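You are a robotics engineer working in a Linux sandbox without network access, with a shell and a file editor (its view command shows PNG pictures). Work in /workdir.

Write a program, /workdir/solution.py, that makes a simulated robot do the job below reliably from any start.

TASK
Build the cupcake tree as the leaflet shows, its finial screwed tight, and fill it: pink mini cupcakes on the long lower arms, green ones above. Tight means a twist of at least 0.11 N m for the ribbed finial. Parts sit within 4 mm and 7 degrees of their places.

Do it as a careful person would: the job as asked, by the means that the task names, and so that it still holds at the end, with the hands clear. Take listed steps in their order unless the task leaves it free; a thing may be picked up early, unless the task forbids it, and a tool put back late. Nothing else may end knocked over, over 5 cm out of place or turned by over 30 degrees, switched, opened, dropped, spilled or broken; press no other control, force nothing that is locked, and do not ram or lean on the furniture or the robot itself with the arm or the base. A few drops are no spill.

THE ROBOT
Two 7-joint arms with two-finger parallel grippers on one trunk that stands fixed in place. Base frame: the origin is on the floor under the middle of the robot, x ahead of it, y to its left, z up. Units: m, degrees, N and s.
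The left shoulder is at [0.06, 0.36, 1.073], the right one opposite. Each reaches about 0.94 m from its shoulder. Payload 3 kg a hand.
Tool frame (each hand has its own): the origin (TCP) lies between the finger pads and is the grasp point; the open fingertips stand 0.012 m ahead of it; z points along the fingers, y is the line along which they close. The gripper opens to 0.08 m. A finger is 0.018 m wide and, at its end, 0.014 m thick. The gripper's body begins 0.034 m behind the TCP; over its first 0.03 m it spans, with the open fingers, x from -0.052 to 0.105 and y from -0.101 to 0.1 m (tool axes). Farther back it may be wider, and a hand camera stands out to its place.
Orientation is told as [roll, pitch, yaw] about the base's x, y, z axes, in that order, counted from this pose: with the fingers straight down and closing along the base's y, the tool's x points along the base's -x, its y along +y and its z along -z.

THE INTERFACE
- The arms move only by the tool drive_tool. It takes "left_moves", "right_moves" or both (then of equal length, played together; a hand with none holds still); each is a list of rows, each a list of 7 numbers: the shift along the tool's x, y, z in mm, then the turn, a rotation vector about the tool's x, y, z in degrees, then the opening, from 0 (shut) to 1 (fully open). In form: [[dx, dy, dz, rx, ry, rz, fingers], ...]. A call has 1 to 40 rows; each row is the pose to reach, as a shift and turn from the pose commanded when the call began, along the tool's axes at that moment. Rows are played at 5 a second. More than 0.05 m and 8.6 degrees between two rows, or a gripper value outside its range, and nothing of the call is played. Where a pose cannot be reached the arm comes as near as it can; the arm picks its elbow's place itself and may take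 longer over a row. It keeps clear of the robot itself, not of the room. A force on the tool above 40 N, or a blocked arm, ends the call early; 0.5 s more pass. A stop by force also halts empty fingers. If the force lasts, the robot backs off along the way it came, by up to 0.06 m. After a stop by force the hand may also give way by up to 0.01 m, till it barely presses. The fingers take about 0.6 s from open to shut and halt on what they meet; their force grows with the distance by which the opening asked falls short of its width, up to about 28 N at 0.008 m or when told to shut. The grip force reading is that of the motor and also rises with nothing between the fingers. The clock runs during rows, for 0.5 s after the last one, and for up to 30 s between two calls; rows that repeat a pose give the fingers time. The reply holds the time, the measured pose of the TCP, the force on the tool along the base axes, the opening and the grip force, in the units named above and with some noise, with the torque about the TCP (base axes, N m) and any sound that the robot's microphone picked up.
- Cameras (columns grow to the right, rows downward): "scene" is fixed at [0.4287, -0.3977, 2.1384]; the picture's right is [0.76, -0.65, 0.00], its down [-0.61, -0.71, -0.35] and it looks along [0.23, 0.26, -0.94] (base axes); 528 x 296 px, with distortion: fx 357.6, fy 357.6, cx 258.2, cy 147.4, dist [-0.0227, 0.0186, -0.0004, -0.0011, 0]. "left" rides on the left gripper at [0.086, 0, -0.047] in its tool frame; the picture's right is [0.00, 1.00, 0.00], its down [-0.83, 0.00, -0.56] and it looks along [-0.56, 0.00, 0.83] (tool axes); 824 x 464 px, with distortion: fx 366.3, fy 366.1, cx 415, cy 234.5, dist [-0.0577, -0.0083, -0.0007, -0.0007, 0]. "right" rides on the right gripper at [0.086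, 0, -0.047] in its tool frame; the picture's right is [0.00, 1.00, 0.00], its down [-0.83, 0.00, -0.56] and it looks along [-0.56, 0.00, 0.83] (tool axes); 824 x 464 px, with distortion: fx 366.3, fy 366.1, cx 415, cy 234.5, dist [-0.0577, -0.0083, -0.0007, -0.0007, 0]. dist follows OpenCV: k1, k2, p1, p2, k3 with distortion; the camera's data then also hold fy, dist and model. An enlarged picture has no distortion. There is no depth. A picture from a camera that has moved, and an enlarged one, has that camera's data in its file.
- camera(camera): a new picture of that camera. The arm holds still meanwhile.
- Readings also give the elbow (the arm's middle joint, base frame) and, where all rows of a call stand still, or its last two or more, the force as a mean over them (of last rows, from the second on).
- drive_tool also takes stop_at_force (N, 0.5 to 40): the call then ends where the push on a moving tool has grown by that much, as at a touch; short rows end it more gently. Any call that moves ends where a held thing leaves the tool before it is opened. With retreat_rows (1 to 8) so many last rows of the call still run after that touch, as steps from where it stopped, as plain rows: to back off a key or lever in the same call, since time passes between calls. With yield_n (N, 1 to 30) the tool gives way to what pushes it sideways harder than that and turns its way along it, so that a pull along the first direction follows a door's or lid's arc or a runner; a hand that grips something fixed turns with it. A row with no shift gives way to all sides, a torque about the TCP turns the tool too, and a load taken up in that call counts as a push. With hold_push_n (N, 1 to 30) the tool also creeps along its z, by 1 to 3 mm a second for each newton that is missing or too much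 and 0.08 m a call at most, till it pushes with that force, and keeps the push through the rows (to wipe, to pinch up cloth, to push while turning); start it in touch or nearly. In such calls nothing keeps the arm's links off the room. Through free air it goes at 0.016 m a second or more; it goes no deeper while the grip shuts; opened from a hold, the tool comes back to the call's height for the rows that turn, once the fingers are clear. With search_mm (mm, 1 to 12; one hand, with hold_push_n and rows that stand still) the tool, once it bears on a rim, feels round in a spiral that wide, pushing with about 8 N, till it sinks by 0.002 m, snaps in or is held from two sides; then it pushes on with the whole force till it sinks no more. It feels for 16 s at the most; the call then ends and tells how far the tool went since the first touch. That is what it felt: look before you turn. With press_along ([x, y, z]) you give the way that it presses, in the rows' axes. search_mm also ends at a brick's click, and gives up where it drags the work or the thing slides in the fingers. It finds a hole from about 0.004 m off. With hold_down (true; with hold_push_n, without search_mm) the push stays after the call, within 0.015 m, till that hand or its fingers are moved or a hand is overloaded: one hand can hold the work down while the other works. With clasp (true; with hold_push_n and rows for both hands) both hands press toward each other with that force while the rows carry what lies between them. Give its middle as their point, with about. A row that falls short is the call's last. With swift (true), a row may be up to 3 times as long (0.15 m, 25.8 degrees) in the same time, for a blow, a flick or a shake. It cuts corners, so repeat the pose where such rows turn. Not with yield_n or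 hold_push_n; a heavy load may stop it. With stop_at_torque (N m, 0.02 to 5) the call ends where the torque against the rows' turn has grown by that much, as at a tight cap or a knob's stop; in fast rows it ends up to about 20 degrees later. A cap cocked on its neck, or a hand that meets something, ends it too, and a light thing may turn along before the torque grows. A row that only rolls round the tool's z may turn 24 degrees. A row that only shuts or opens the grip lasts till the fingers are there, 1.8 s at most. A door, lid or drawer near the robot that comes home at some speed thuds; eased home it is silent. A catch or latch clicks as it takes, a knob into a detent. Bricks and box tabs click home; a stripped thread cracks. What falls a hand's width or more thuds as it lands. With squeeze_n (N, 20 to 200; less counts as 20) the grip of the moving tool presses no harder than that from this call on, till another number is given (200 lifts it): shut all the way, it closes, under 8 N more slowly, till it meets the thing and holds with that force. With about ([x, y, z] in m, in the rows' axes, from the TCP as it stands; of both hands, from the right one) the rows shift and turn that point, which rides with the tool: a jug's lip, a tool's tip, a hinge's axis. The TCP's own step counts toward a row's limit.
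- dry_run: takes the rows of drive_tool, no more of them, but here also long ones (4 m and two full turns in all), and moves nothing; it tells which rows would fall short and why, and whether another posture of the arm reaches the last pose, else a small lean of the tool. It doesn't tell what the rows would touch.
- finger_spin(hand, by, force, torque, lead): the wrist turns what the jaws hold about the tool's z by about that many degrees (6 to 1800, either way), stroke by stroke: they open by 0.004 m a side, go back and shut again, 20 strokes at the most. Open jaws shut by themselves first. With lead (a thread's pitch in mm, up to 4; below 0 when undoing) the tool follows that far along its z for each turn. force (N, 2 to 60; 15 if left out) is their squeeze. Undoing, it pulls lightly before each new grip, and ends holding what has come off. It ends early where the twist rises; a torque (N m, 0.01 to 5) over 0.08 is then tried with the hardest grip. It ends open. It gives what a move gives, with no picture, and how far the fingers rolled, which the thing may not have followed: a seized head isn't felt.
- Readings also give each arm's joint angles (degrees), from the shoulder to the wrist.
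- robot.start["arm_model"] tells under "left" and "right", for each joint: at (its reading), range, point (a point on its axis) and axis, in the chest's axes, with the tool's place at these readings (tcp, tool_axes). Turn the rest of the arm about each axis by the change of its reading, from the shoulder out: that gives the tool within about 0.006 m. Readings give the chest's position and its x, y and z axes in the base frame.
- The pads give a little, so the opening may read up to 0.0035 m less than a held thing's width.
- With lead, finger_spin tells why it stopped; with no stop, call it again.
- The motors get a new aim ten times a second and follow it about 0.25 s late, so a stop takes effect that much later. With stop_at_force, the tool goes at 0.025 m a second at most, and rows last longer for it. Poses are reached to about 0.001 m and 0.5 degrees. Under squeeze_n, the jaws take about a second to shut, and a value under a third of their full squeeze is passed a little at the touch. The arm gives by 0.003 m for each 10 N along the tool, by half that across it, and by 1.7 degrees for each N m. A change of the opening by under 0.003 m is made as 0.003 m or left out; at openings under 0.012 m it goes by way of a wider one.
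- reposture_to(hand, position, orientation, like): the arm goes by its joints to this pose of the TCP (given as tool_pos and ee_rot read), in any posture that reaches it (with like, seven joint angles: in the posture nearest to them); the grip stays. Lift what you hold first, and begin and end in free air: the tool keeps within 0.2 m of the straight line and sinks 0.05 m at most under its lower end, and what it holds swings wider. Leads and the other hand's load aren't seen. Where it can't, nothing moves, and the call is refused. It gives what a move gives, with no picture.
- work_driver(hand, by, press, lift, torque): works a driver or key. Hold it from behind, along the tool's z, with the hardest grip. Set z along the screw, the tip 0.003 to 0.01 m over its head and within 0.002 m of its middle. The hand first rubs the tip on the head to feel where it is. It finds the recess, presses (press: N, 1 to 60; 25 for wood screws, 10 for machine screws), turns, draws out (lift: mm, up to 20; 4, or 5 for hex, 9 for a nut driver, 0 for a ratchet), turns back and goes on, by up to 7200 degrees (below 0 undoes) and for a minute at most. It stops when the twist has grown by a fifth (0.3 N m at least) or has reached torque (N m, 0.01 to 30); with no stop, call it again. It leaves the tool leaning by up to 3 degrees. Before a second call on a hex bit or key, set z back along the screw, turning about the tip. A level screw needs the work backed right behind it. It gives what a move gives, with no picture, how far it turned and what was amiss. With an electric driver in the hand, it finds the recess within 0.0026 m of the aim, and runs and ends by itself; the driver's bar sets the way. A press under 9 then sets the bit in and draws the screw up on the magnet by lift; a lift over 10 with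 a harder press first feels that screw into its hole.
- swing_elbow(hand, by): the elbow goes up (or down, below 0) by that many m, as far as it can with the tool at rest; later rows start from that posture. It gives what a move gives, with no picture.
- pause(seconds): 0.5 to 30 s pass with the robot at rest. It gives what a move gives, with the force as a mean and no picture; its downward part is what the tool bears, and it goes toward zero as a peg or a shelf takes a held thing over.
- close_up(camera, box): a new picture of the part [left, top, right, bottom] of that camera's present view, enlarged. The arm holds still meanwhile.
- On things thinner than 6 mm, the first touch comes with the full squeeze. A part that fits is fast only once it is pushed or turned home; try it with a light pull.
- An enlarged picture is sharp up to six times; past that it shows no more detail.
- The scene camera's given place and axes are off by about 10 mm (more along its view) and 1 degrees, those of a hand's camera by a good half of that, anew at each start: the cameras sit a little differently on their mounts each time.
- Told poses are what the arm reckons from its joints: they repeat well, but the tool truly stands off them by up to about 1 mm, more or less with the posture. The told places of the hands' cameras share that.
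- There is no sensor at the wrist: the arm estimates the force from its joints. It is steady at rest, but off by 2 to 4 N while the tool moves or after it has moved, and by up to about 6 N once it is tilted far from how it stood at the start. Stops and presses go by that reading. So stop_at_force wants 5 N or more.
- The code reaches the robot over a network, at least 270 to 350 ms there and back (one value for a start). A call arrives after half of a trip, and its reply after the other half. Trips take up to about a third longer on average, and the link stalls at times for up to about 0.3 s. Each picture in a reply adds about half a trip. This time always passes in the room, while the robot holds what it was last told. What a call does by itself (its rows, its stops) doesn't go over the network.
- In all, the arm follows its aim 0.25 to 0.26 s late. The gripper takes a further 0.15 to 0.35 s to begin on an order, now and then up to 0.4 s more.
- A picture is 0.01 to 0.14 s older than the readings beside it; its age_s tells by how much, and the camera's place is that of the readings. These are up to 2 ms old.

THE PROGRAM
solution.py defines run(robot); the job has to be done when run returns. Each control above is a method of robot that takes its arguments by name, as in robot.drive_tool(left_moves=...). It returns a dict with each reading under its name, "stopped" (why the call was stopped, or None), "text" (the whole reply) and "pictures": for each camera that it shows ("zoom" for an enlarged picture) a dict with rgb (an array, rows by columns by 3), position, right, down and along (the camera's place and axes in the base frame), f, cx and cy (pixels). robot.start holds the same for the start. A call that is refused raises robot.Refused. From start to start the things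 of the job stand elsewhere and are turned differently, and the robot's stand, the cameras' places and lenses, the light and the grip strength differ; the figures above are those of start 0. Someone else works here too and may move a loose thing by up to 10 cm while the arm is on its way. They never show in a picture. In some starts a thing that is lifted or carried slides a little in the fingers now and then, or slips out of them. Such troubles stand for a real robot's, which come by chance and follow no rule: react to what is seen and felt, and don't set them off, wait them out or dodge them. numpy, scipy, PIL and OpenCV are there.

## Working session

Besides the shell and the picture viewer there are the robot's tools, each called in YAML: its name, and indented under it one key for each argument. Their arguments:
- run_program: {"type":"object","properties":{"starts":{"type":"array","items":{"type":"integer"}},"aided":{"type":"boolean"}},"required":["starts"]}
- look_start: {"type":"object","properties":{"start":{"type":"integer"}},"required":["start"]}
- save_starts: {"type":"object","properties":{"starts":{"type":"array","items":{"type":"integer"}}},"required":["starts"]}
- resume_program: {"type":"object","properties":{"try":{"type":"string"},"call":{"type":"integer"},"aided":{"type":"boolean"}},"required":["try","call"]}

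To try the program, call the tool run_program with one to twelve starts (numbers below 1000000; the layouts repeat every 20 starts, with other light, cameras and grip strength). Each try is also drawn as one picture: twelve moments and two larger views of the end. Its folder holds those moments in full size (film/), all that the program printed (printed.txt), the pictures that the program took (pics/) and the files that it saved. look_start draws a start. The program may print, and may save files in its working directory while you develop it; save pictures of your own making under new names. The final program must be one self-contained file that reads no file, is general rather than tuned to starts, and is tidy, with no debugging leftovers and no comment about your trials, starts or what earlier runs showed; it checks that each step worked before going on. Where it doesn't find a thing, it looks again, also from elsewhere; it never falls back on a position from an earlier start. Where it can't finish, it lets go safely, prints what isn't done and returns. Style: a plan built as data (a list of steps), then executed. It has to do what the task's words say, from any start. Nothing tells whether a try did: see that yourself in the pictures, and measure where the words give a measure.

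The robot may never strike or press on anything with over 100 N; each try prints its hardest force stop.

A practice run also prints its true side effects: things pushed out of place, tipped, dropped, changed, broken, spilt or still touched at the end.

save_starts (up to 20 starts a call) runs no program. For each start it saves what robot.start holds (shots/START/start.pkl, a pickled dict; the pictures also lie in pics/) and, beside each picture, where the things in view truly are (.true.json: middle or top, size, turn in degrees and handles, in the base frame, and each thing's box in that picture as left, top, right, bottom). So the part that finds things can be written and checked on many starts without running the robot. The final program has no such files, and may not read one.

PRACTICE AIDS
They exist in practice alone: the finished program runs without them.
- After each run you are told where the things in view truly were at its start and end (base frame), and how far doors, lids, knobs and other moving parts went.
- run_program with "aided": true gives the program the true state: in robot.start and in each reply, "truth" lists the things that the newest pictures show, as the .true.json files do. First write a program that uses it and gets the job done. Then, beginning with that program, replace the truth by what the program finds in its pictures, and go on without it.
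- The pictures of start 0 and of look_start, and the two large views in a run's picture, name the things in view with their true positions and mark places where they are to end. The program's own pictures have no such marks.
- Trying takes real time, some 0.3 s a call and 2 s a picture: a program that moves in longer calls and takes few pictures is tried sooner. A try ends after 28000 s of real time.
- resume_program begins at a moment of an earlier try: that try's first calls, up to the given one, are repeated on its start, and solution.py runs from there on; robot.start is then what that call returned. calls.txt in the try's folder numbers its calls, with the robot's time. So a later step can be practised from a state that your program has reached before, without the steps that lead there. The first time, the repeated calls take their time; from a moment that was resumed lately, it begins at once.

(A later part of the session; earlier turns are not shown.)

```bash
cd /workdir; cut -c1-250 runs/051_start40/log.txt | grep -v "BAD$" | head -70; ls runs/051_start40/*.jpg | head -40 | xargs -n1 basename | tr '\n' ' '
```

```text
  #184 ['heard: thud']
  #185 truth new: [('cupcake tree foot', [0.751, -0.062, 0.77], -41.0, 0), ('pink mini cupcake', [0.655, -0.272, 0.774], -90.0, 0), ('pink mini cupcake', [0.655, -0.347, 0.774], -90.0, 0), ('pink mini cupcake', [0.655, -0.422, 0.774], -90.0, 0), ('sh
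  survey floor 0.7499 16 [('pin', 653, -273, 749, -18), ('pin', 653, -422, 749, -109), ('pin', 653, -349, 750, 112), ('gre', 727, -423, 749, -114), ('gre', 729, -274, 751, 153), ('gre', 727, -347, 751, 41), ('sho', 655, 267, 780, 0), ('sho', 656, 159
  find_fallen [(array([705.,  19., 761.]), np.float64(32.0))]
  #215 short arm e0.81 c1.00 moved [ -3.4   0.6  11.4 -27.7 -11.8 -14.5] err [ 1.64 -0.2   0.24] yaw 12.1 (true tilt 37) 
  #216 short arm e0.85 c1.00 moved [  0.    9.1  -2.8 -34.1   0.1   0.2] err [ 1.67 -0.25  0.31] yaw 12.2 (true tilt 37) 
== short arms call 214 t 426
  #219 hub e0.96 c1.00 moved [ 0.4  0.  -0.4 -0.   0.1 -0. ] err [-0.57  0.67 -1.33] yaw -0.1 (true tilt 0) 
  pick right short arm [655.46  29.07 770.17] yaw -20 lean -30
  #221 short arm e0.77 c1.00 moved [ -0.3   9.5  -4.2 -33.8   0.4   0.2] err [ 1.11  0.44 -0.84] yaw 12.4 (true tilt 37) 
  #224 feel 8 N False off [ 0.24 -0.31 -0.25] F [ 1.4 -0.9 -0.2] J7 81 model 52
  holds w 0.0071 f 34.0 J [ 11.  46.  28.  90. -42.  47.  79.]
  #227 truth new: [('short cup arm', [0.685, 0.018, 0.836], -20.0, 17)]
Setback: the short arm does not sit in the right hand as it should
  #227 holds_load True
  #229 truth new: [('short cup arm', [0.697, 0.015, 0.796], -20.0, 17)]
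  #231 drive_tool F [0.4, -0.5, 0.6] w 0.0071 stopped in row 4 (right hand): the force on the tool changed by as much as was asked; the commanded pose now l
  #231 feel 6 N True off [ 0.6 -0.6  5.9] F [ 0.4 -0.5  0.6] J7 81 model 52
  #232 drive_tool F [-0.2, -0.4, -0.3] w 0.0071 stopped in row 1 (right hand): the force on the tool changed by as much as was asked; the commanded pose now l
  #232 feel 6 N True off [ 0.3 -0.4  5.6] F [-0.2 -0.4 -0.3] J7 81 model 52
  survey floor 0.7499 17 [('pin', 653, -273, 749, -18), ('pin', 653, -422, 749, -109), ('pin', 653, -349, 750, 112), ('gre', 727, -423, 749, -114), ('gre', 729, -274, 751, 153), ('gre', 727, -347, 751, 41), ('sho', 655, 267, 780, 0), ('sho', 656, 159
  #241 short arm e0.87 c1.00 moved [  0.5   3.7   2.5 -10.6   1.6  -3.7] err [ 0.87 -0.09 -0.57] yaw 4.0 (true tilt 22) 
== short arms call 240 t 492
  #244 hub e0.97 c1.00 moved [-0.3  0.1  0.1  0.  -0.   0. ] err [-0.83  0.68 -1.25] yaw -0.1 (true tilt 0) 
  pick right short arm [657.44  33.19 773.04] yaw -24 lean -10
  #246 short arm e0.90 c0.96 moved [ -0.5   3.4  -1.6 -11.6   0.2  -0.1] err [ 0.12  0.43 -1.54] yaw 3.8 (true tilt 22) 
  #251 feel 8 N False off [-0.09  0.26 -0.84] F [ 1.2  0.1 -0.2] J7 65 model 57
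  holds w 0.0071 f 34.2 J [  8.  54.  32.  75. -21.  63.  65.]
  #254 short arm held e0.75 c0.81 moved [-0.1 -1.1 -0.2 -0.4 -1.6  0.2] err [ 0.53  0.9  -0.75] yaw 1.0 (true tilt 19) 
  #256 short arm held e0.79 c0.81 moved [-0.2 -1.  -0.  -0.3 -1.3  0.2] err [ 0.88  0.75 -0.8 ] yaw 0.7 (true tilt 3) 
  #259 drive_tool F [0.2, 0.8, 0.4] w 0.0071 stopped in row 2 (right hand): the force on the tool changed by as much as was asked; the commanded pose now l
  #259 feel 6 N True off [ 0.49 -0.1   7.67] F [0.2 0.8 0.4] J7 18 model 5
  #262 short arm e0.92 c1.00 moved [ 1.1 -1.  -0.3 -1.1  1.2 -1.4] err [ 0.21  1.03 -1.1 ] yaw -0.4 (true tilt 2) 
== short arms call 261 t 540
  #265 hub e0.91 c0.96 moved [ 0.6 -0.8  0.6 -0.3  0.2 -1.2] err [ 0.95 -0.11 -0.68] yaw -0.3 (true tilt 0) 
  pick left short arm [655.27 266.69 780.15] yaw -180 lean 0
  #267 short arm e0.96 c1.00 moved [ 0.2  0.7  0.2  0.2 -0.   0.1] err [ 0.48 -0.4   0.73] yaw 0.3 (true tilt 0) 
  #268 truth new: [('ribbed finial', [0.8, -0.31, 0.768], -90.0, 0), ('cupcake tree board', [0.755, -0.05, 0.76], -90.0, 0)]
  #272 feel 8 N False off [-0.19  0.14  0.74] F [-1.8 -0.5  0.8] J7 -193 model -171
  holds w 0.0067 f 34.2 J [-134.  -33.  141.  112.   29.   45. -190.]
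  #275 short arm held e0.82 c1.00 moved [-0.2  0.2  0.4 -0.2 -0.3 -0. ] err [ 1.13 -0.21  0.78] yaw 0.1 (true tilt 0) 
  #278 short arm held e0.82 c1.00 moved [-0.2  0.2  0.4 -0.2 -0.3 -0. ] err [0.33 0.68 0.02] yaw -0.6 (true tilt 1) 
  #280 drive_tool F [-0.3, 1.2, -0.3] w 0.0067 stopped in row 2 (left hand): the force on the tool changed by as much as was asked; the commanded pose now li
  #280 feel 6 N True off [0.22 0.01 8.98] F [-0.3  1.2 -0.3] J7 -25 model -11
  #283 short arm e0.94 c1.00 moved [ 0.7  0.6  0.2 -0.4  0.4 -0.5] err [-0.1  -0.21 -0.16] yaw -0.8 (true tilt 1) 
== short arms call 282 t 584
  #286 hub e0.84 c0.92 moved [-0.9  0.9 -0.2  0.3 -0.3 -0.2] err [-0.12  0.72 -0.92] yaw -0.5 (true tilt 0) 
  pick right short arm [655.58 159.3  780.63] yaw 179 lean 10
  #289 short arm e0.97 c1.00 moved [-1.   0.9 -1.1  0.2 -0.1  0.4] err [-0.34 -0.14 -0.2 ] yaw -0.1 (true tilt 0) 
  #292 feel 8 N False off [-0.69 -0.23 -0.38] F [-0.1 -0.7  0.2] J7 -119 model -140
  holds w 0.0071 f 33.7 J [  19.   65.   42.   59.  -50.   64. -119.]
  #295 short arm held e0.84 c1.00 moved [ 0.2  0.3 -0.1 -0.1 -0.3 -0.1] err [ 0.15  0.49 -0.77] yaw -0.2 (true tilt 0) 
  #298 short arm held e0.86 c1.00 moved [ 0.2  0.4 -0.  -0.1 -0.3 -0.1] err [-0.41  0.19 -0.71] yaw -0.9 (true tilt 0) 
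  #302 drive_tool F [0.4, 0.5, -0.1] w 0.0071 stopped in row 2 (right hand): the force on the tool changed by as much as was asked; the commanded pose now l
  #302 feel 6 N True off [-0.16 -0.08  7.97] F [ 0.4  0.5 -0.1] J7 -42 model -57
  #305 short arm e0.97 c1.00 moved [ 1.  -0.3 -0.7 -0.1  0.8 -0.3] err [-0.67  0.48 -1.04] yaw 0.2 (true tilt 1) 
The tree is built and filled.
202_short.jpg 204_short.jpg 206_short.jpg 208_short.jpg 210_short.jpg 212_short.jpg 215_short.jpg 216_short.jpg 219_hub.jpg 221_short.jpg 227_short.jpg 229_short.jpg 241_short.jpg 244_hub.jpg 246_short.jpg 254_short.jpg 256_short.jpg 262_short.jpg 265_hub.jpg 267_short.jpg 275_short.jpg 278_short.jpg 283_short.jpg 286_hub.jpg 289_short.jpg 295_short.jpg 298_short.jpg 305_short.jpg 
```

```bash
cd /workdir; ls; ls dev | head -100; wc -l src/*; ls runs | tail -20
```

```text
dev
old
pics
runs
shots
solution.py
src
start0
tab.py
__pycache__
after.py
askew.py
base.py
bot.py
build.py
c1.py
c2.py
c3.py
c4.py
col.py
drop.py
e1.py
ed.py
exp1.py
exp2.py
exp3.py
exp4.py
geo.py
grid.py
harness.py
inj.sh
inject.py
lib.py
mont.py
slip.py
t1.py
t10.py
t11.py
t12.py
t13.py
t14.py
t15.py
t16.py
t17.py
t18.py
t19.py
t2.py
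t20.py
t21.py
t22.py
t23.py
t24.py
t25.py
t26.py
t27.py
t28.py
t29.py
t3.py
t30.py
t31.py
t32.py
t33.py
t34.py
t35.py
t36.py
t37.py
t38.py
t39.py
t4.py
t40.py
t41.py
t42.py
t43.py
t44.py
t45.py
t5.py
t6.py
t7.py
t8.py
t9.py
tip.py
vis.py
  402 src/a_shapes.py
  334 src/b_vision.py
  184 src/c_hand.py
  293 src/d_room.py
  406 src/e_job.py
 1619 total
042_start31
042_start32
042_start33
042_start34
043_start31
044_start31
045_start31
046_start17
047_start17
048_start35
048_start36
048_start37
048_start38
048_start39
048_start40
048_start41
048_start42
049_start39
050_start40
051_start40
```

```bash
cd /workdir; cat src/a_shapes*
```

```text
"""Builds the cupcake tree, screws its finial tight and fills it with cupcakes.

Parts are found by fitting their edges and colours to the pictures of the hand cameras, which are
calibrated first. Hands, grips and routes are chosen for reach and clearance. PLAN lists the steps.

Poses are 4x4 matrices in the base frame. A hand's frame has its origin at the TCP, z from the
fingers up to the wrist, y along the jaws' travel and the camera on the side of -x.
"""
from contextlib import suppress
from copy import copy
from dataclasses import dataclass
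from itertools import dropwhile, permutations, product
from typing import NamedTuple

import cv2
import numpy as np
from numpy.linalg import inv, norm
from scipy.optimize import least_squares
from scipy.spatial import ConvexHull, cKDTree
from scipy.spatial.transform import Rotation

MM, DEGREE = 0.001, np.pi / 180
UP = np.array([0.0, 0.0, 1.0])


class Trouble(Exception):
    """Something did not turn out as planned."""


class Missing(Trouble):
    def __init__(self, part):
        super().__init__(f"a {part.kind.name} is not where it should be")
        self.part = part


# ---------------------------------------------------------------- poses

def frame(x=0.0, y=0.0, z=0.0, yaw=0.0, pitch=0.0):
    c, s, cp, sp = (f(a * DEGREE) for a in (yaw, pitch) for f in (np.cos, np.sin))
    return np.array([[c * cp, -s, c * sp, x], [s * cp, c, s * sp, y], [-sp, 0, cp, z], [0, 0, 0, 1]])


def motion(steps):
    """The poses for rows of a shift and a rotation vector."""
    steps = np.asarray(steps, float)
    poses = np.zeros(steps.shape[:-1] + (4, 4))
    poses[..., :3, :3] = Rotation.from_rotvec(steps[..., 3:]).as_matrix()
    poses[..., :3, 3], poses[..., 3, 3] = steps[..., :3], 1
    return poses


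def step_of(pose):
    return np.r_[pose[:3, 3], Rotation.from_matrix(pose[:3, :3]).as_rotvec()]


def spread(x, y, z, roll, pitch, yaw):
    """How far a pose may be off, from mm and degrees."""
    return np.array([x * MM, y * MM, z * MM, roll * DEGREE, pitch * DEGREE, yaw * DEGREE])


def turned(pose, vectors):
    return vectors @ np.swapaxes(pose[..., :3, :3], -1, -2)


def carried(pose, points):
    return turned(pose, points) + pose[..., None, :3, 3] if np.ndim(points) > 1 else (pose @ [*points, 1])[..., :3]


def raised(poses, heights):
    lift = np.zeros_like(poses)
    lift[..., 2, 3] = 1
    return poses + np.multiply.outer(heights, lift)


def heading(poses):
    return np.arctan2(-poses[..., 0, 1], poses[..., 1, 1]) / DEGREE


def banked(angle):
    return motion((0, 0, 0, angle * DEGREE, 0, 0))


def bank(pose):
    """The turn about the x axis, from upright."""
    return np.arctan2(pose[2, 1], pose[2, 2]) / DEGREE


def course(pose):
    """The heading of the x axis, however the pose is banked."""
    return np.arctan2(pose[1, 0], pose[0, 0]) / DEGREE


def tilt(poses):
    return np.arccos(np.clip(poses[..., 2, 2], -1, 1)) / DEGREE


def gap(pose, other):
    """How far two poses are apart; a degree counts as a millimetre."""
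    return norm(step_of(inv(pose) @ other) / spread(1, 1, 1, 1, 1, 1)) * MM


def upright(pose, point=(0, 0, 0)):
    """The pose stood up straight about a point of it."""
    return frame(*carried(pose, point), yaw=heading(pose)) @ frame(*-np.array(point))


def wrapped(angle, period=360):
    return (angle + period / 2) % period - period / 2


def unit(vectors):
    return vectors / (norm(vectors, axis=-1, keepdims=True) + 1e-12)


# ---------------------------------------------------------------- the kit (shapes are given in mm)

# An edge point is a row: place, tangent, the normals of its two faces, and when it shows.
NEVER, OUTLINE, VALLEY, RIDGE = range(4)


def ring(radius, z, count=12, x=0, phase=0):
    angles = phase * DEGREE + np.linspace(0, 2 * np.pi, count, endpoint=False)
    return np.c_[x + radius * np.cos(angles), radius * np.sin(angles), np.full(count, z)]


def hexagon(width, z):
    return ring(width / np.sqrt(3), z, 6, phase=30)


def edge_rows(places, tangents, normal, other_normal, shows):
    columns = np.broadcast_arrays(places * MM, unit(tangents), unit(normal), unit(other_normal))
    return np.c_[np.hstack(columns), np.full(len(places), shows)]


def lathe(*profile, x=0):
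    """The rings of a round body from its profile of (radius, height, shows), from the top down."""
    rows = []
    for (r0, z0, _), (r, z, shows), (r1, z1, _) in zip(profile, profile[1:], profile[2:]):
        out = ring(1, 0, int(np.clip(3 * r, 16, 72)))
        rows.append(edge_rows(r * out + (x, 0, z), np.cross(UP, out), (z0 - z) * out + (r - r0) * UP,
                              (z - z1) * out + (r1 - r) * UP, shows))
    return np.vstack(rows)


def line(start, end, normal, other_normal, shows, spacing):
    shares = np.linspace(0.15, 0.85, max(3, int(norm(end - start) / spacing)))[:, None]
    return edge_rows(start + shares * (end - start), end - start, normal, other_normal, shows)


def solid(corners, shows, spacing):
    """The edges of the convex body with these corners."""
    hull = ConvexHull(corners)
    normals = hull.equations[:, :3]
    return np.vstack([line(*hull.points[np.delete(hull.simplices[i], k)], normals[i], normals[j], shows, spacing)
                      for i, neighbours in enumerate(hull.neighbors) for k, j in enumerate(neighbours)
                      if i < j and normals[i] @ normals[j] < 0.999])


def flanks(radius, z, other_radius, other_z, spacing):
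    """The outlines of a cone's side."""
    edges = solid(np.vstack([ring(radius, z, 36), ring(other_radius, other_z, 36)]), OUTLINE, spacing)
    return edges[abs(edges[:, 5]) > 0.5]


def block(xs, ys, zs):
    return np.array([(x, y, z) for x in xs for y in ys for z in zs], float)


def hole(corners):
    return np.vstack([line(a, b, UP, UP, RIDGE, 1.6) for a, b in zip(corners, np.roll(corners, 1, axis=0))])


def grips(point, yaws, pitches):
    return np.array([frame(*np.array(point) * MM, yaw, pitch) for pitch in pitches for yaw in yaws])


class Righting(NamedTuple):
    """How a part that lies on its side or its head is stood up."""
    point: tuple    # where the jaws take it
    setback: float  # how far the TCP stays behind that point
    tilts: tuple    # at which it is let go, the best first; from over TOPPLED it only drops onto its side


@dataclass(eq=False)
class Kind:
    name: str
    edges: np.ndarray
    colours: list       # (colour, whether it is there, points); the first is the one to look for
    mark: tuple         # the point that cameras aim at
    size: float         # the radius of a close-up
    symmetry: float     # the turn after which it fits its seat again
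    grips: np.ndarray   # the hand's poses in the part's frame
    opening: float      # the jaws' width before gripping
    width: float        # and while they hold it
    rest: float = 0.0   # the origin's height over the mat, in the kit
    sunk: float = 0.0   # its lowest point that shows when it stands
    hover: float = 0.055  # the lift that frees it, and from where the hand sees it
    soft: bool = False
    more_grips: np.ndarray = None  # a wider choice, for a part that has fallen or been moved
    holder: tuple = None  # the radius and height of what it stands on in the kit
    tilts: tuple = ()   # how it may be pitched when it has fallen; the first is how it stands on the bare mat
    righting: Righting = None
    certain: tuple = (0.35, 0.85)  # how well edges and colours must agree where it is searched for
    underside: list = ()  # the colours that show when its top is turned away
    clear: float = 0.8  # how well its edges agree, standing, when no other pose need be tried

    def __post_init__(self):
        self.mark = np.array(self.mark) * MM
        self.colours, self.underside = ([(colour, there, np.vstack(points) * MM) for colour, there, *points in side]
                                        for side in (self.colours, self.underside))
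        _, chosen = np.unique(np.round(self.edges[:, :3] / 0.007), axis=0, return_index=True)
        self.hull = self.edges[chosen, :3]

    @property
    def rolls(self):
        return self.symmetry < 30

    def upsets(self, pose):
        """Guesses and spans for a part that was taken to have this pose, but may have turned or tipped."""
        if not self.tilts:
            return [(pose, spread(7, 7, 1, 0.3, 0.3, self.symmetry / 2))]
        if self.rolls:
            turns = [frame(yaw=heading(pose) + turn, pitch=pitch)
                     for pitch in self.tilts for turn in (range(0, 360, 30) if pitch else [0])]
        else:
            turns = [frame(yaw=course(pose), pitch=pitch) for pitch in self.tilts]
            turns += [frame(yaw=course(pose), pitch=pitch) @ banked(angle)
                      for pitch in (-8, 10, 28) for angle in range(30, 360, 30) if tilt(pose) > 5]
        pivot = self.mark if tilt(pose) > TOPPLED else self.colours[0][2].mean(0)
        guesses = [frame(*carried(pose, pivot)) @ turn @ frame(*-pivot) for turn in turns]
        guesses = [raised(guess, carried(pose - guess, self.mark)[2]) for guess in guesses]
        return [(guesses[0], spread(9, 9, 12, 1, 1, 8))] + [(guess, spread(8, 9, 12, 14, 10, 8)) for guess in guesses]

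    def squared(self, pose):
        """The pose into which the closing jaws turn an arm that is banked a little."""
        if self.rolls or not self.tilts or abs(bank(pose)) > TOPPLED:
            return pose
        return pose @ frame(z=0.004) @ banked(-bank(pose)) @ frame(z=-0.004)

    def stood(self, pose, floor):
        """The pose that the part drops into when it is let go nearly upright on the mat."""
        bottom = self.hull[:, 2].min()
        return frame(*carried(pose, bottom * UP)[:2], floor, course(pose), self.tilts[0]) @ frame(z=-bottom)

    def gripped(self, grip):
        """The kind as the camera sees it past the fingers that hold it."""
        def shows(points):
            x, y, z = carried(inv(grip), points[:, :3]).T
            return (x < -0.009) | (z < -0.014) | (abs(y) < self.width / 2 - 0.002)

        seen = copy(self)
        seen.edges, seen.sunk = self.edges[shows(self.edges)], -np.inf
        seen.edges[:, :2] *= SQUEEZED if self.soft else 1
        seen.colours = [(colour, there, points[shows(points)]) for colour, there, points in self.colours
                        if shows(points).any()]
        return seen


AXIS = (0, 0, NEVER)
POCKET_RADIUS, HUB_HEIGHT, CUP_FLOOR = 21, 80, 11.2
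SQUEEZED = 0.96  # how wide a soft part is between the jaws
TOPPLED = 40     # the tilt from which a part lies on its side

FOOT = Kind(
    "foot",
    np.vstack([lathe((0, 40, NEVER), (19, 40, RIDGE), (19, 10, VALLEY), (75, 9, OUTLINE), (75, 0, OUTLINE), AXIS),
               hole(hexagon(16.6, 40))]),
    [("brass", True, ring(14, 40)), ("pale", True, ring(48, 10, 24), ring(68, 10, 24)),
     ("pale", False, ring(86, 5, 24))],
    mark=(0, 0, 40), size=0.03, symmetry=60, grips=grips((0, 0, 30), range(0, 360, 10), (0, -8, -14)),
    opening=0.06, width=0.037)

POST = Kind(
    "post",
    np.vstack([solid(np.vstack([hexagon(16, 34), hexagon(16, 185), hexagon(10, 192)]), RIDGE, 5),
               solid(np.vstack([hexagon(16, 0), hexagon(16, 20)]), OUTLINE, 2),
               lathe((0, 34, NEVER), (14, 34, RIDGE), (14, 28, OUTLINE), (0, 28, NEVER)),
               lathe((0, 208, NEVER), (3, 208, OUTLINE), (4, 206.5, OUTLINE), (4, 192, NEVER))]),
    [("brass", True, ring(12, 33)), ("brass", False, ring(22, 30)), ("pale", True, ring(18, 25)),
     ("brass", False, block([0], [0], range(50, 150, 10)))],
    mark=(0, 0, 30), size=0.2, symmetry=60, grips=grips((0, 0, 182), range(30, 390, 60), (0, -8, -15)),
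    opening=0.036, width=0.016, rest=0.004, sunk=0.028, holder=(22, 28), certain=(0.45, 0.5))

POCKETS = [frame(yaw=yaw) @ frame(x=POCKET_RADIUS) for yaw in (0, 120, 240)]
HUB = Kind(
    "hub",
    np.vstack([lathe((0, 80, NEVER), (29, 80, RIDGE), (29, 54, NEVER), (13, 40, NEVER), (13, 0, NEVER), AXIS),
               hole(hexagon(16.6, 80))]
              + [hole(carried(pocket, ring(8.4 / np.sqrt(2), 80, 4, phase=45))) for pocket in POCKETS]),
    [("pale", True, ring(14, 80), ring(27, 80)), ("pale", False, ring(38, 80, 24))],
    mark=(0, 0, 80), size=0.036, symmetry=120, grips=grips((0, 0, 79), range(0, 360, 5), (0,)),
    opening=0.074, width=0.0565, holder=(7, 22))


def arm_kind(name, length, hold, leans, hover, slant):
    """An arm: its origin is where the peg meets the bar, and the cup lies along x."""
    bar, peg = (solid(block((-4, end), (-4, 4), heights), OUTLINE, 2)
                for end, heights in ((length - 22, (0, 8)), (4, (-24, 0))))
    edges = np.vstack([
        lathe((0, CUP_FLOOR, NEVER), (17.5, CUP_FLOOR, VALLEY), (21.5, 20.3, NEVER), x=length),
        lathe((0, 20.3, NEVER), (21.5, 20.3, RIDGE), (23.6, 20.3, RIDGE), (19.5, 8, NEVER), x=length),
        lathe((30, 8, NEVER), (19.5, 8, RIDGE), (0, 8, NEVER), x=length),
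        bar[abs(bar[:, 3]) > 0.5], peg[abs(peg[:, 5]) > 0.5],
        *(line(*block([x], (-3.8, 3.8), [z]), np.array([-1, 0, -0.2]), facing * UP, shows, 0.6)
          for x, z, facing, shows in ((length - 20.3, 8, 1, VALLEY), (-3.8, 7.8, 1, RIDGE), (-4, 0.2, 1, VALLEY),
                                      (-3.8, -23.8, -1, RIDGE)))])
    along = range(2, length - 26, 3)
    colours = [("brass", True, ring(8, 15, x=length), ring(19, 19, x=length)),
               ("brass", False, ring(31, 20, x=length, phase=15)), ("brass", False, block((-15, -19, -23), [0], [6])),
               ("brass", True, block(along, [0], [6])), ("brass", True, block(along[:4], [0], [6])),
               ("brass", False, block(along[:5], (-11, 11), [6]))]
    return Kind(name, edges, colours, mark=(length, 0, 20.3), size=0.035, symmetry=360,
                grips=np.r_[grips(hold, [0], leans), grips(hold, [180], -np.array(leans))],
                more_grips=grips(np.subtract(hold, (0, 0, 2)), (0, 180), range(-35, 36, 5)),
                opening=0.018, width=0.0072, rest=0.03, hover=hover, tilts=(slant, 8, 22, 36, 50),
                righting=Righting((0, 0, -0.0165), 0.008, (28, 90, 102)), certain=(0.48, 0.85))


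LONG_ARM = arm_kind("long arm", 90, (48, 0, 12.5), (0, 5), hover=0.055, slant=16)
SHORT_ARM = arm_kind("short arm", 50, (13.5, 0, 14.5), (0, -10), hover=0.08, slant=26)

FINIAL = Kind(
    "finial",
    lathe((0, 36, NEVER), (10, 36, RIDGE), (14.7, 31, RIDGE), (14.7, 17, RIDGE), (8, 12, NEVER), (8, 8, NEVER),
          (13, 4.1, OUTLINE), (13, 0, OUTLINE), AXIS),
    [("brass", True, ring(5, 36), ring(11, 30), ring(9, 16)), ("brass", False, ring(24, 24))],
    mark=(0, 0, 22), size=0.026, symmetry=15, grips=grips((0, 0, 27), range(0, 360, 15), (0,)),
    more_grips=grips((0, 0, 25), range(0, 360, 15), range(-30, 31, 10)), opening=0.046, width=0.028,
    tilts=(0, 90, 136), righting=Righting((0, 0, 0.022), 0.004, (14, 26, 70)), clear=0.65)


def cupcake_kind(colour):
    edges = np.vstack([lathe((0, 49, NEVER), (4, 49, NEVER), (8, 43, NEVER), (21, 23.5, VALLEY), (22.6, 23.5, NEVER),
                             (16.3, 0, OUTLINE), AXIS),
                       lathe((22.4, 30, NEVER), (22.4, 22.3, VALLEY), (0, 16, NEVER)),
                       lathe(AXIS, (14, 39, NEVER), AXIS), flanks(22.6, 22.3, 16.3, 0, 2)])
    colours = [(colour, True, ring(5, 42), ring(13, 31)), (colour, False, ring(26, 30))]
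    return Kind(colour + " cupcake", edges, colours, mark=(0, 0, 24), size=0.032, symmetry=5,
                grips=grips((0, 0, 24.5), range(0, 360, 5), (0, 8, -8, 15)), opening=0.056, width=0.0427, soft=True,
                more_grips=grips((0, 0, 25.5), range(0, 360, 10), range(-24, 25, 8)), tilts=(0, 30, 74, 107, 130),
                underside=[("paper", True, ring(5, 3), ring(12, 9)), ("paper", False, ring(30, 14))],
                righting=Righting((0, 0, 0.024), 0.004, (14, 26, 70)), certain=(0.42, 0.85), clear=0.65)


PINK, GREEN = cupcake_kind("pink"), cupcake_kind("green")


class Step(NamedTuple):
    """Parts of one kind go onto the parts that an earlier step has placed."""
    name: str
    kind: Kind
    base: str           # the earlier step
    seats: list         # the parts' poses in the frame of each base
    depth: float        # the way down from the first touch to the seat
    stop: float = 0.0   # where the hand stops on that way; from there the part slides or is screwed down
    screw: bool = False


POCKET_SEATS = [frame(yaw=yaw) @ frame(POCKET_RADIUS * MM, 0, HUB_HEIGHT * MM) for yaw in (0, 120, 240)]
PLAN = [
    Step("foot", FOOT, None, [frame()], depth=0.002),
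    Step("post", POST, "foot", [frame(z=0.012)], depth=0.028),
    Step("lower hub", HUB, "post", [frame(z=0.034)], depth=0.174, stop=0.068),
    Step("long arms", LONG_ARM, "lower hub", POCKET_SEATS, depth=0.024),
    Step("upper hub", HUB, "lower hub", [frame(z=HUB_HEIGHT * MM, yaw=60)], depth=0.094),
    Step("short arms", SHORT_ARM, "upper hub", POCKET_SEATS, depth=0.024),
    Step("finial", FINIAL, "upper hub", [frame(z=HUB_HEIGHT * MM)], depth=0.014, stop=0.01, screw=True),
    Step("pink cupcakes", PINK, "long arms", [frame(0.09, 0, CUP_FLOOR * MM)], depth=0.01),
    Step("green cupcakes", GREEN, "short arms", [frame(0.05, 0, CUP_FLOOR * MM)], depth=0.01),
]
KIT = {FOOT: 1, HUB: 2, PINK: 3, GREEN: 3, LONG_ARM: 3, SHORT_ARM: 3, POST: 1, FINIAL: 1}
THREAD_PITCH_MM, FINIAL_TORQUE = 1.25, 0.18
APPROACH = 0.012  # how far over its first touch a part is carried


def lacking(kind, parts):
    return KIT[kind] - sum(part.kind is kind for part in parts)


@dataclass(eq=False)
class Part:
    kind: Kind
    pose: np.ndarray
    seat: tuple = None   # (the step's name, the seat's number) once it is on the tree

    @property
    def mark(self):
        return carried(self.pose, self.kind.mark)

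    @property
    def points(self):
        return carried(self.pose, self.kind.hull)

    @property
    def lies(self):
        """Whether it has rolled onto its side or its head."""
        return (tilt(self.pose) if self.kind.rolls else abs(bank(self.pose))) > TOPPLED

    def overlaps(self, other):
        return np.mean(cKDTree(other.points).query(self.points)[0] < 0.006) > 0.2
```

```bash
cd /workdir; cat src/b_vision*
```

```text
# ---------------------------------------------------------------- pictures

# Colours as (log red/green, log blue/green), counted from white.
MAT_TINT = np.array([-0.14, 0.15])
PALETTE = [("mat", *MAT_TINT), ("pale", 0.0, 0.0), ("pale", 0.04, -0.08), ("pink", 0.39, 0.11),
           ("green", -0.19, -0.46), ("wood", 0.13, -0.26), ("wood", 0.19, -0.36), ("paper", 0.32, -0.17),
           ("brass", 0.22, -0.62), ("brass", 0.08, -0.5), ("brass", 0.0, -0.36), ("brass", 0.4, -1.0)]
BLUR_STEP = 1.5
FARTHEST = 0.93  # how far ahead a part can be reached


def tints(image):
    logs = np.log(image + 2)
    return logs[..., [0, 2]] - logs[..., [1]]


def white_of(picture):
    """The camera's colour cast, from the mat as the bluest thing in view."""
    tint = tints(cv2.blur(picture["rgb"].astype(np.float32), (7, 7))).reshape(-1, 2)
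    blueness = tint[:, 1] - tint[:, 0]
    return np.median(tint[blueness > np.quantile(blueness, 0.97) - 0.1], axis=0) - MAT_TINT


def told_pose(picture):
    pose = np.eye(4)
    pose[:3, :3] = Rotation.from_matrix(np.c_[picture["right"], picture["down"], picture["along"]]).as_matrix()
    pose[:3, 3] = picture["position"]
    return pose


class Lens:
    def __init__(self, picture, pose):
        self.pose = pose
        self.size = np.array(picture["rgb"].shape[1::-1])
        self.focal = np.array([picture["f"], picture.get("fy") or picture["f"]])
        self.middle = np.array([picture["cx"], picture["cy"]])
        self.dist = np.zeros(5) if picture.get("dist") is None else np.array(picture["dist"], float)

    def project(self, points):
        local = (points - self.pose[:3, 3]) @ self.pose[:3, :3]
        x, y = np.moveaxis(local[..., :2] / np.maximum(local[..., 2:], 0.005), -1, 0)
        k1, k2, p1, p2, k3 = self.dist
        r2 = np.minimum(x * x + y * y, 2.5)
        gain = 1 + r2 * (k1 + r2 * (k2 + r2 * k3)) + 2 * (p1 * y + p2 * x)
        return np.stack([x * gain + p2 * r2, y * gain + p1 * r2], -1) * self.focal + self.middle

    def on_plane(self, pixels, heights):
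        flat = (np.asarray(pixels, float) - self.middle) / self.focal
        flat = cv2.undistortPoints(flat[:, None], np.eye(3), self.dist)[:, 0]
        rays = turned(self.pose, np.c_[flat, np.ones(len(flat))])
        return self.pose[:3, 3] + rays * ((heights - self.pose[2, 3]) / np.minimum(rays[:, 2], -0.05))[:, None]

    def inside(self, pixels, border=3):
        return ((pixels > border) & (pixels < self.size - 1 - border)).all(-1)

    def scale(self, point):
        """Pixels to the metre at that point."""
        return self.focal[0] / max(0.02, (point - self.pose[:3, 3]) @ self.pose[:3, 2])

    def apart(self, pixels, point):
        """How far beside the point the pixels' rays pass."""
        return norm(pixels - self.project(point), axis=-1) / self.scale(point)


def evolve(rate, trials, random):
    """The best row of numbers that grows from these trials; rate takes trials and the round's number."""
    for level in range(8):
        best = trials[np.argsort(-rate(trials, level))[:40]]
        one, two, three = best[random.integers(len(best), size=(3, 400))]
        trials = np.r_[best, one + 0.6 * (two - three) + random.normal(0, 0.12 * 0.6 ** level, one.shape)]
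    return best[0]


class Fit(NamedTuple):
    pose: np.ndarray
    edges: float     # the share of the edge points in view that lie on an edge of the picture
    colours: float   # how well the colours agree, from 0 to 1
    points: int = 0  # how many edge points are in view

    @property
    def good(self):
        return self.edges > 0.35 and self.colours > 0.5

    def beats(self, other, lead):
        if not (self.good and other.good):
            return self.good
        return self.edges * np.sqrt(self.points / other.points) * self.colours / other.colours > other.edges + lead


class View(Lens):
    """A picture in which parts are searched for and measured."""

    def __init__(self, picture, fix, white):
        self.told = told_pose(picture)
        super().__init__(picture, self.told @ fix)
        self.random = np.random.default_rng(0)
        self.image = cv2.GaussianBlur(picture["rgb"].astype(np.float32), (0, 0), 1.0)
        tint = tints(self.image) - white.astype(np.float32)
        nearest = np.argmin([(tint[..., 0] - red) ** 2 + (tint[..., 1] - blue) ** 2 for _, red, blue in PALETTE], 0)
        names = np.array([entry[0] for entry in PALETTE])
        self.masks = {name: (names == name)[nearest] for name in names}
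        dx, dy = (cv2.Sobel(self.image, -1, *order) / 8 for order in ((1, 0), (0, 1)))
        tensor = np.dstack([(dx * dx - dy * dy).sum(2), 2 * (dx * dy).sum(2)])
        tensor /= (dx * dx + dy * dy).sum(2, keepdims=True) + 16
        self.tensors = [cv2.GaussianBlur(tensor, (0, 0), BLUR_STEP ** level) for level in range(8)]

    def at(self, image, pixels):
        columns, rows = np.moveaxis(np.clip(pixels + 0.5, 0, self.size - 1).astype(int), -1, 0)
        return image[rows, columns]

    def agreement(self, colours, poses):
        """For each of the colours, the share of its points that agree."""
        scores = []
        for colour, there, points in colours:
            pixels = self.project(carried(poses, points))
            scores.append(np.where(self.inside(pixels), self.at(self.masks[colour], pixels) == there, 0.6).mean(-1))
        return 0.03 + 0.97 * np.array(scores)

    def colour_scores(self, kind, poses):
        scores = self.agreement(kind.colours, poses)
        if not kind.underside:
            return scores
        facing = (unit(self.pose[:3, 3] - poses[..., :3, 3]) * poses[..., :3, 2]).sum(-1)
        return np.minimum(np.where(facing > -0.1, scores, 1),
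                          np.where(facing < 0.3, self.agreement(kind.underside, poses), 1))

    def showing(self, edges, pose):
        """The edge points that the camera can see."""
        sight = carried(inv(pose), self.pose[:3, 3]) - edges[:, :3]
        one, other = ((sight * edges[:, k:k + 3]).sum(1) > 0 for k in (6, 9))
        return edges[np.choose(edges[:, 12].astype(int), [one & ~one, one ^ other, one & other, one | other])]

    def trace(self, edges, poses):
        """Where the edge points fall in the picture, and the directions across them."""
        pixels = self.project(carried(poses, edges[:, :3]))
        along = unit(self.project(carried(poses, edges[:, :3] + 1e-4 * edges[:, 3:6])) - pixels)
        return pixels, along[..., ::-1] * (-1, 1)

    def edge_score(self, edges, poses, blur):
        pixels, across = self.trace(edges, poses)
        tensor = self.tensors[int(np.clip(np.log(blur) / np.log(BLUR_STEP), 0, len(self.tensors) - 1))]
        straight, slanted = np.moveaxis(self.at(tensor, pixels), -1, 0)
        x, y = np.moveaxis(across, -1, 0)
        strength = straight * (x * x - y * y) + 2 * slanted * x * y
        return (np.sqrt(np.maximum(strength, 0)) * self.inside(pixels)).mean(-1)

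    def nearest_edges(self, pixels, across, reach):
        """The strongest edge within reach across each point, and its strength."""
        offsets = np.arange(-reach - 2, reach + 3)
        lines = pixels[:, None] + across[:, None] * offsets[:, None]
        profile = np.mean([cv2.remap(self.image, (lines + side * across[:, None, ::-1] * (-1, 1)).astype(np.float32),
                                     None, cv2.INTER_LINEAR, borderMode=cv2.BORDER_REPLICATE)
                           for side in (-3, -1.5, 0, 1.5, 3)], axis=0)
        slope = norm(profile[:, 2:] - profile[:, :-2], axis=2) / 2
        before, here, after = slope[:, :-2], slope[:, 1:-1], slope[:, 2:]
        offsets = offsets[2:-2]
        peaks = here * (here >= before) * (here >= after)
        best = np.arange(len(pixels)), (peaks * np.exp(-2 * (offsets / reach) ** 2)).argmax(1)
        finer = 0.5 * (before - after)[best] / np.minimum((before + after - 2 * here)[best], -1e-6)
        strength = np.clip((peaks[best] - 1) / 3, 0, 1) * self.inside(pixels)
        return pixels + across * (offsets[best[1]] + np.clip(finer, -1, 1))[:, None], strength

    def locate(self, kind, guess, span, pivot=None):
        """Fits a part that lies within span of the guess, as counted in the pivot's frame."""
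        pivot = guess @ frame(*kind.mark) if pivot is None else pivot
        edges = kind.edges[kind.edges[:, 2] >= kind.sunk - 1e-6]
        scale = self.scale(carried(guess, kind.mark))

        def posed(shares):
            return pivot @ motion(shares * span) @ (inv(pivot) @ guess)

        coarse = self.showing(edges, guess)
        coarse = coarse[self.inside(self.project(carried(guess, coarse[:, :3])), -20)]
        if len(coarse) < 20:
            return Fit(guess, 0.0, 0.0)
        coarse = coarse[self.random.permutation(len(coarse))[:120]]

        def rate(trials, level):
            poses = posed(trials)
            scores = self.edge_score(coarse, poses, 0.2 * span[:3].max() * scale * 0.7 ** level)
            return scores * (0.5 + self.colour_scores(kind, poses).mean(0)) * (1 - 0.02 * (trials ** 2).sum(1))

        trials = self.random.uniform(-1, 1, (1200, 6)) * self.random.uniform(0.2, 1.2, (1200, 1))
        shares = evolve(rate, trials, self.random)
        for reach in (8, 6, 4, 3):
            visible = self.showing(edges, posed(shares))
            if len(visible) < 20:
                return Fit(guess, 0.0, 0.0)
            pixels, across = self.trace(visible, posed(shares))
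            targets, strength = self.nearest_edges(pixels, across, reach)

            def misfit(trial):
                return ((self.project(carried(posed(trial), visible[:, :3])) - targets) * across).sum(1)

            def cost(trial):
                errors = misfit(trial) / (reach / 4)
                return np.r_[strength * np.sign(errors) * np.sqrt(np.log1p(errors ** 2)), 3 * trial]

            shares = least_squares(cost, shares, max_nfev=10).x
        in_view = max(30, self.inside(pixels).sum())
        on_edge = strength @ (abs(misfit(shares)) < max(1.0, 0.25 * MM * scale))
        return Fit(posed(shares), on_edge / in_view, self.colour_scores(kind, posed(shares))[0], in_view)

    def best_fit(self, kind, attempts, pivot=None, lead=0.1, floor=-np.inf):
        """The fit for the first guess and span, unless a later one over the floor is better by the lead."""
        best = self.locate(kind, *attempts[0], pivot)
        if best.good and best.edges >= kind.clear and tilt(best.pose) < TOPPLED:
            return best
        for guess, span in attempts[1:]:
            fit = self.locate(kind, guess, span, pivot)
            if fit.beats(best, lead) and carried(fit.pose, kind.hull)[:, 2].min() > floor - 0.007:
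                best = fit
        return best

    def shows(self, part):
        """Whether the part is seen where it is thought to be."""
        fit = self.locate(part.kind, part.pose, spread(5, 5, 2, 1, 1, 5))
        return fit.good and fit.colours > 0.7 and norm(carried(fit.pose, part.kind.mark) - part.mark) < 0.005

    def without(self, parts):
        """The view with the colours of these parts blotted out."""
        blots = np.zeros(self.image.shape[:2], np.uint8)
        for part in parts:
            outline = cv2.convexHull(np.clip(self.project(part.points), -2000, 2000).astype(np.int32))
            cv2.polylines(cv2.fillConvexPoly(blots, outline, 1), [outline], True, 1, 4)
        view = copy(self)
        view.masks = {colour: mask & (blots == 0) for colour, mask in self.masks.items()}
        return view

    def spots(self, colour, heights):
        """A random point at each height that has this colour in the picture."""
        pixels = np.argwhere(self.masks[colour])[:, ::-1]
        if not len(pixels):
            return np.zeros((0, 3))
        return self.on_plane(pixels[self.random.integers(len(pixels), size=len(heights))], heights)

    def search(self, kind, count, floor, floor_span, known=()):
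        """Fits of about count parts that stand on the mat where no known part is seen."""
        colour, _, (key, *_) = kind.colours[0]
        heights = floor + kind.rest + key[2] + self.random.uniform(-floor_span, floor_span, 12000)
        places = self.without(known).spots(colour, heights)
        if not len(places):
            return []
        poses = self.scattered(places, 0) @ frame(*-key)
        marks = self.project(carried(poses, kind.mark))
        scores = self.colour_scores(kind, poses).prod(0) * self.inside(marks, 20)
        span = spread(7, 7, min(25, floor_span / MM), 0.5, 0.5, 8 if kind.symmetry == 360 else kind.symmetry / 2)
        fits = []
        for _ in range(count + 6):
            if scores.max() < 0.01 or len(fits) > count + 1:
                break
            spot = carried(poses[scores.argmax()], kind.mark)
            scores[self.apart(marks, spot) < 0.025] = 0
            guesses = self.scattered(np.tile(spot, (2500, 1)), 0.003) @ frame(*-kind.mark)
            agreement = self.colour_scores(kind, guesses).prod(0)
            if agreement.max() > 0.2:
                fit = self.locate(kind, guesses[agreement.argmax()], span)
                fit = fit._replace(colours=self.colour_scores(kind, fit.pose).prod() ** 0.4)
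                fits += [fit] if fit.edges > kind.certain[0] and fit.colours > kind.certain[1] else []
        return fits

    def scattered(self, places, scatter):
        """Upright poses about these places, turned at random."""
        steps = np.c_[places, np.zeros((len(places), 2)), self.random.uniform(-np.pi, np.pi, len(places))]
        steps[:, :2] += self.random.normal(0, scatter, (len(places), 2))
        return motion(steps)


def take_stock(views, floor, floor_span, known):
    """The standing parts of the kit that the views show besides the known ones."""
    def trust(fit, view):
        mark = carried(fit.pose, kind.mark)
        return fit.edges * fit.colours ** 2 * view.scale(mark) / norm(view.pose[:3, 3] - mark)

    parts = list(known)
    for kind in KIT:
        sightings = [(fit, view) for view in views if lacking(kind, parts)
                     for fit in view.search(kind, lacking(kind, parts), floor, floor_span, parts)]
        for fit, view in sorted(sightings, key=lambda sighting: -trust(*sighting)):
            part = Part(kind, fit.pose)
            if lacking(kind, parts) and not any(view.apart(view.project(other.mark), part.mark) < 0.025
                                                or part.overlaps(other) for other in parts):
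                parts.append(part)
    return parts[len(known):]


def find_fallen(views, kind, floor, known):
    """The part of this kind that lies askew, if the colours of all the views together show one."""
    views, random = [view.without(known) for view in views], np.random.default_rng(0)
    span, pitches = spread(15, 15, 15, 10, 25, 90), [pitch * DEGREE for pitch in kind.tilts if pitch]

    def posed(trials):
        steps = trials * span
        steps[:, 2] = np.clip(steps[:, 2], floor, floor + 0.06)
        steps[:, 4] = np.clip(steps[:, 4], min(pitches), max(pitches))
        poses = motion(steps * (1, 1, 1, 0, 0, 0))
        poses[:, :3, :3] = Rotation.from_euler("xyz", steps[:, 3:]).as_matrix()
        return poses @ frame(*-kind.mark)

    def rate(trials, _=0):
        poses = posed(trials)
        return np.mean([view.colour_scores(kind, poses).prod(0) * view.inside(view.project(carried(poses, kind.mark)))
                        for view in views], 0) / (1 + 0.1 * trials[:, 3] ** 2)

    places = np.vstack([view.spots(colour, floor + random.uniform(0, 0.06, 2000))
                        for view in views for colour, *_ in kind.colours[:1] + kind.underside[:1]])
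    places = places[places[:, 0] < FARTHEST]
    if not len(places):
        return []
    angles = random.uniform((-span[3], min(pitches), -np.pi), (span[3], max(pitches), np.pi), (len(places), 3))
    best = evolve(rate, np.c_[places, angles] / span, random)
    best = evolve(rate, best + random.uniform(-1, 1, (3000, 6)) * (1, 1, 1, 1, 1, 2), random)[None]
    return [Part(kind, pose) for pose in posed(best)[rate(best) > 0.15]]


def adjust_camera(sightings, part):
    """From the told poses of a camera and the part's poses in it: its fix, the part's pose and the misfit."""
    points = part.kind.hull[norm(part.kind.hull - part.kind.mark, axis=1) < 0.04]
    standing = upright(part.pose, part.kind.mark) @ frame(*part.kind.mark)

    def unpack(shares):
        return (motion(shares[:6] * spread(6, 6, 6, 0.6, 0.6, 0.6)),
                standing @ motion(shares[6:] * spread(20, 20, 20, 0.5, 0.5, 20)) @ frame(*-part.kind.mark))

    def misfit(shares):
        fix, pose = unpack(shares)
        pairs = [(carried(inv(told @ fix) @ pose, points), carried(seen, points)) for told, seen in sightings]
        return np.ravel([here[:, :2] * there[:, 2:] / here[:, 2:] - there[:, :2] for here, there in pairs])

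    weight = 1 / (0.1 * MM * np.sqrt(len(points)))
    shares = least_squares(lambda trial: np.r_[weight * misfit(trial), trial], np.zeros(12)).x
    return *unpack(shares), np.sqrt(np.mean(misfit(shares) ** 2))
```

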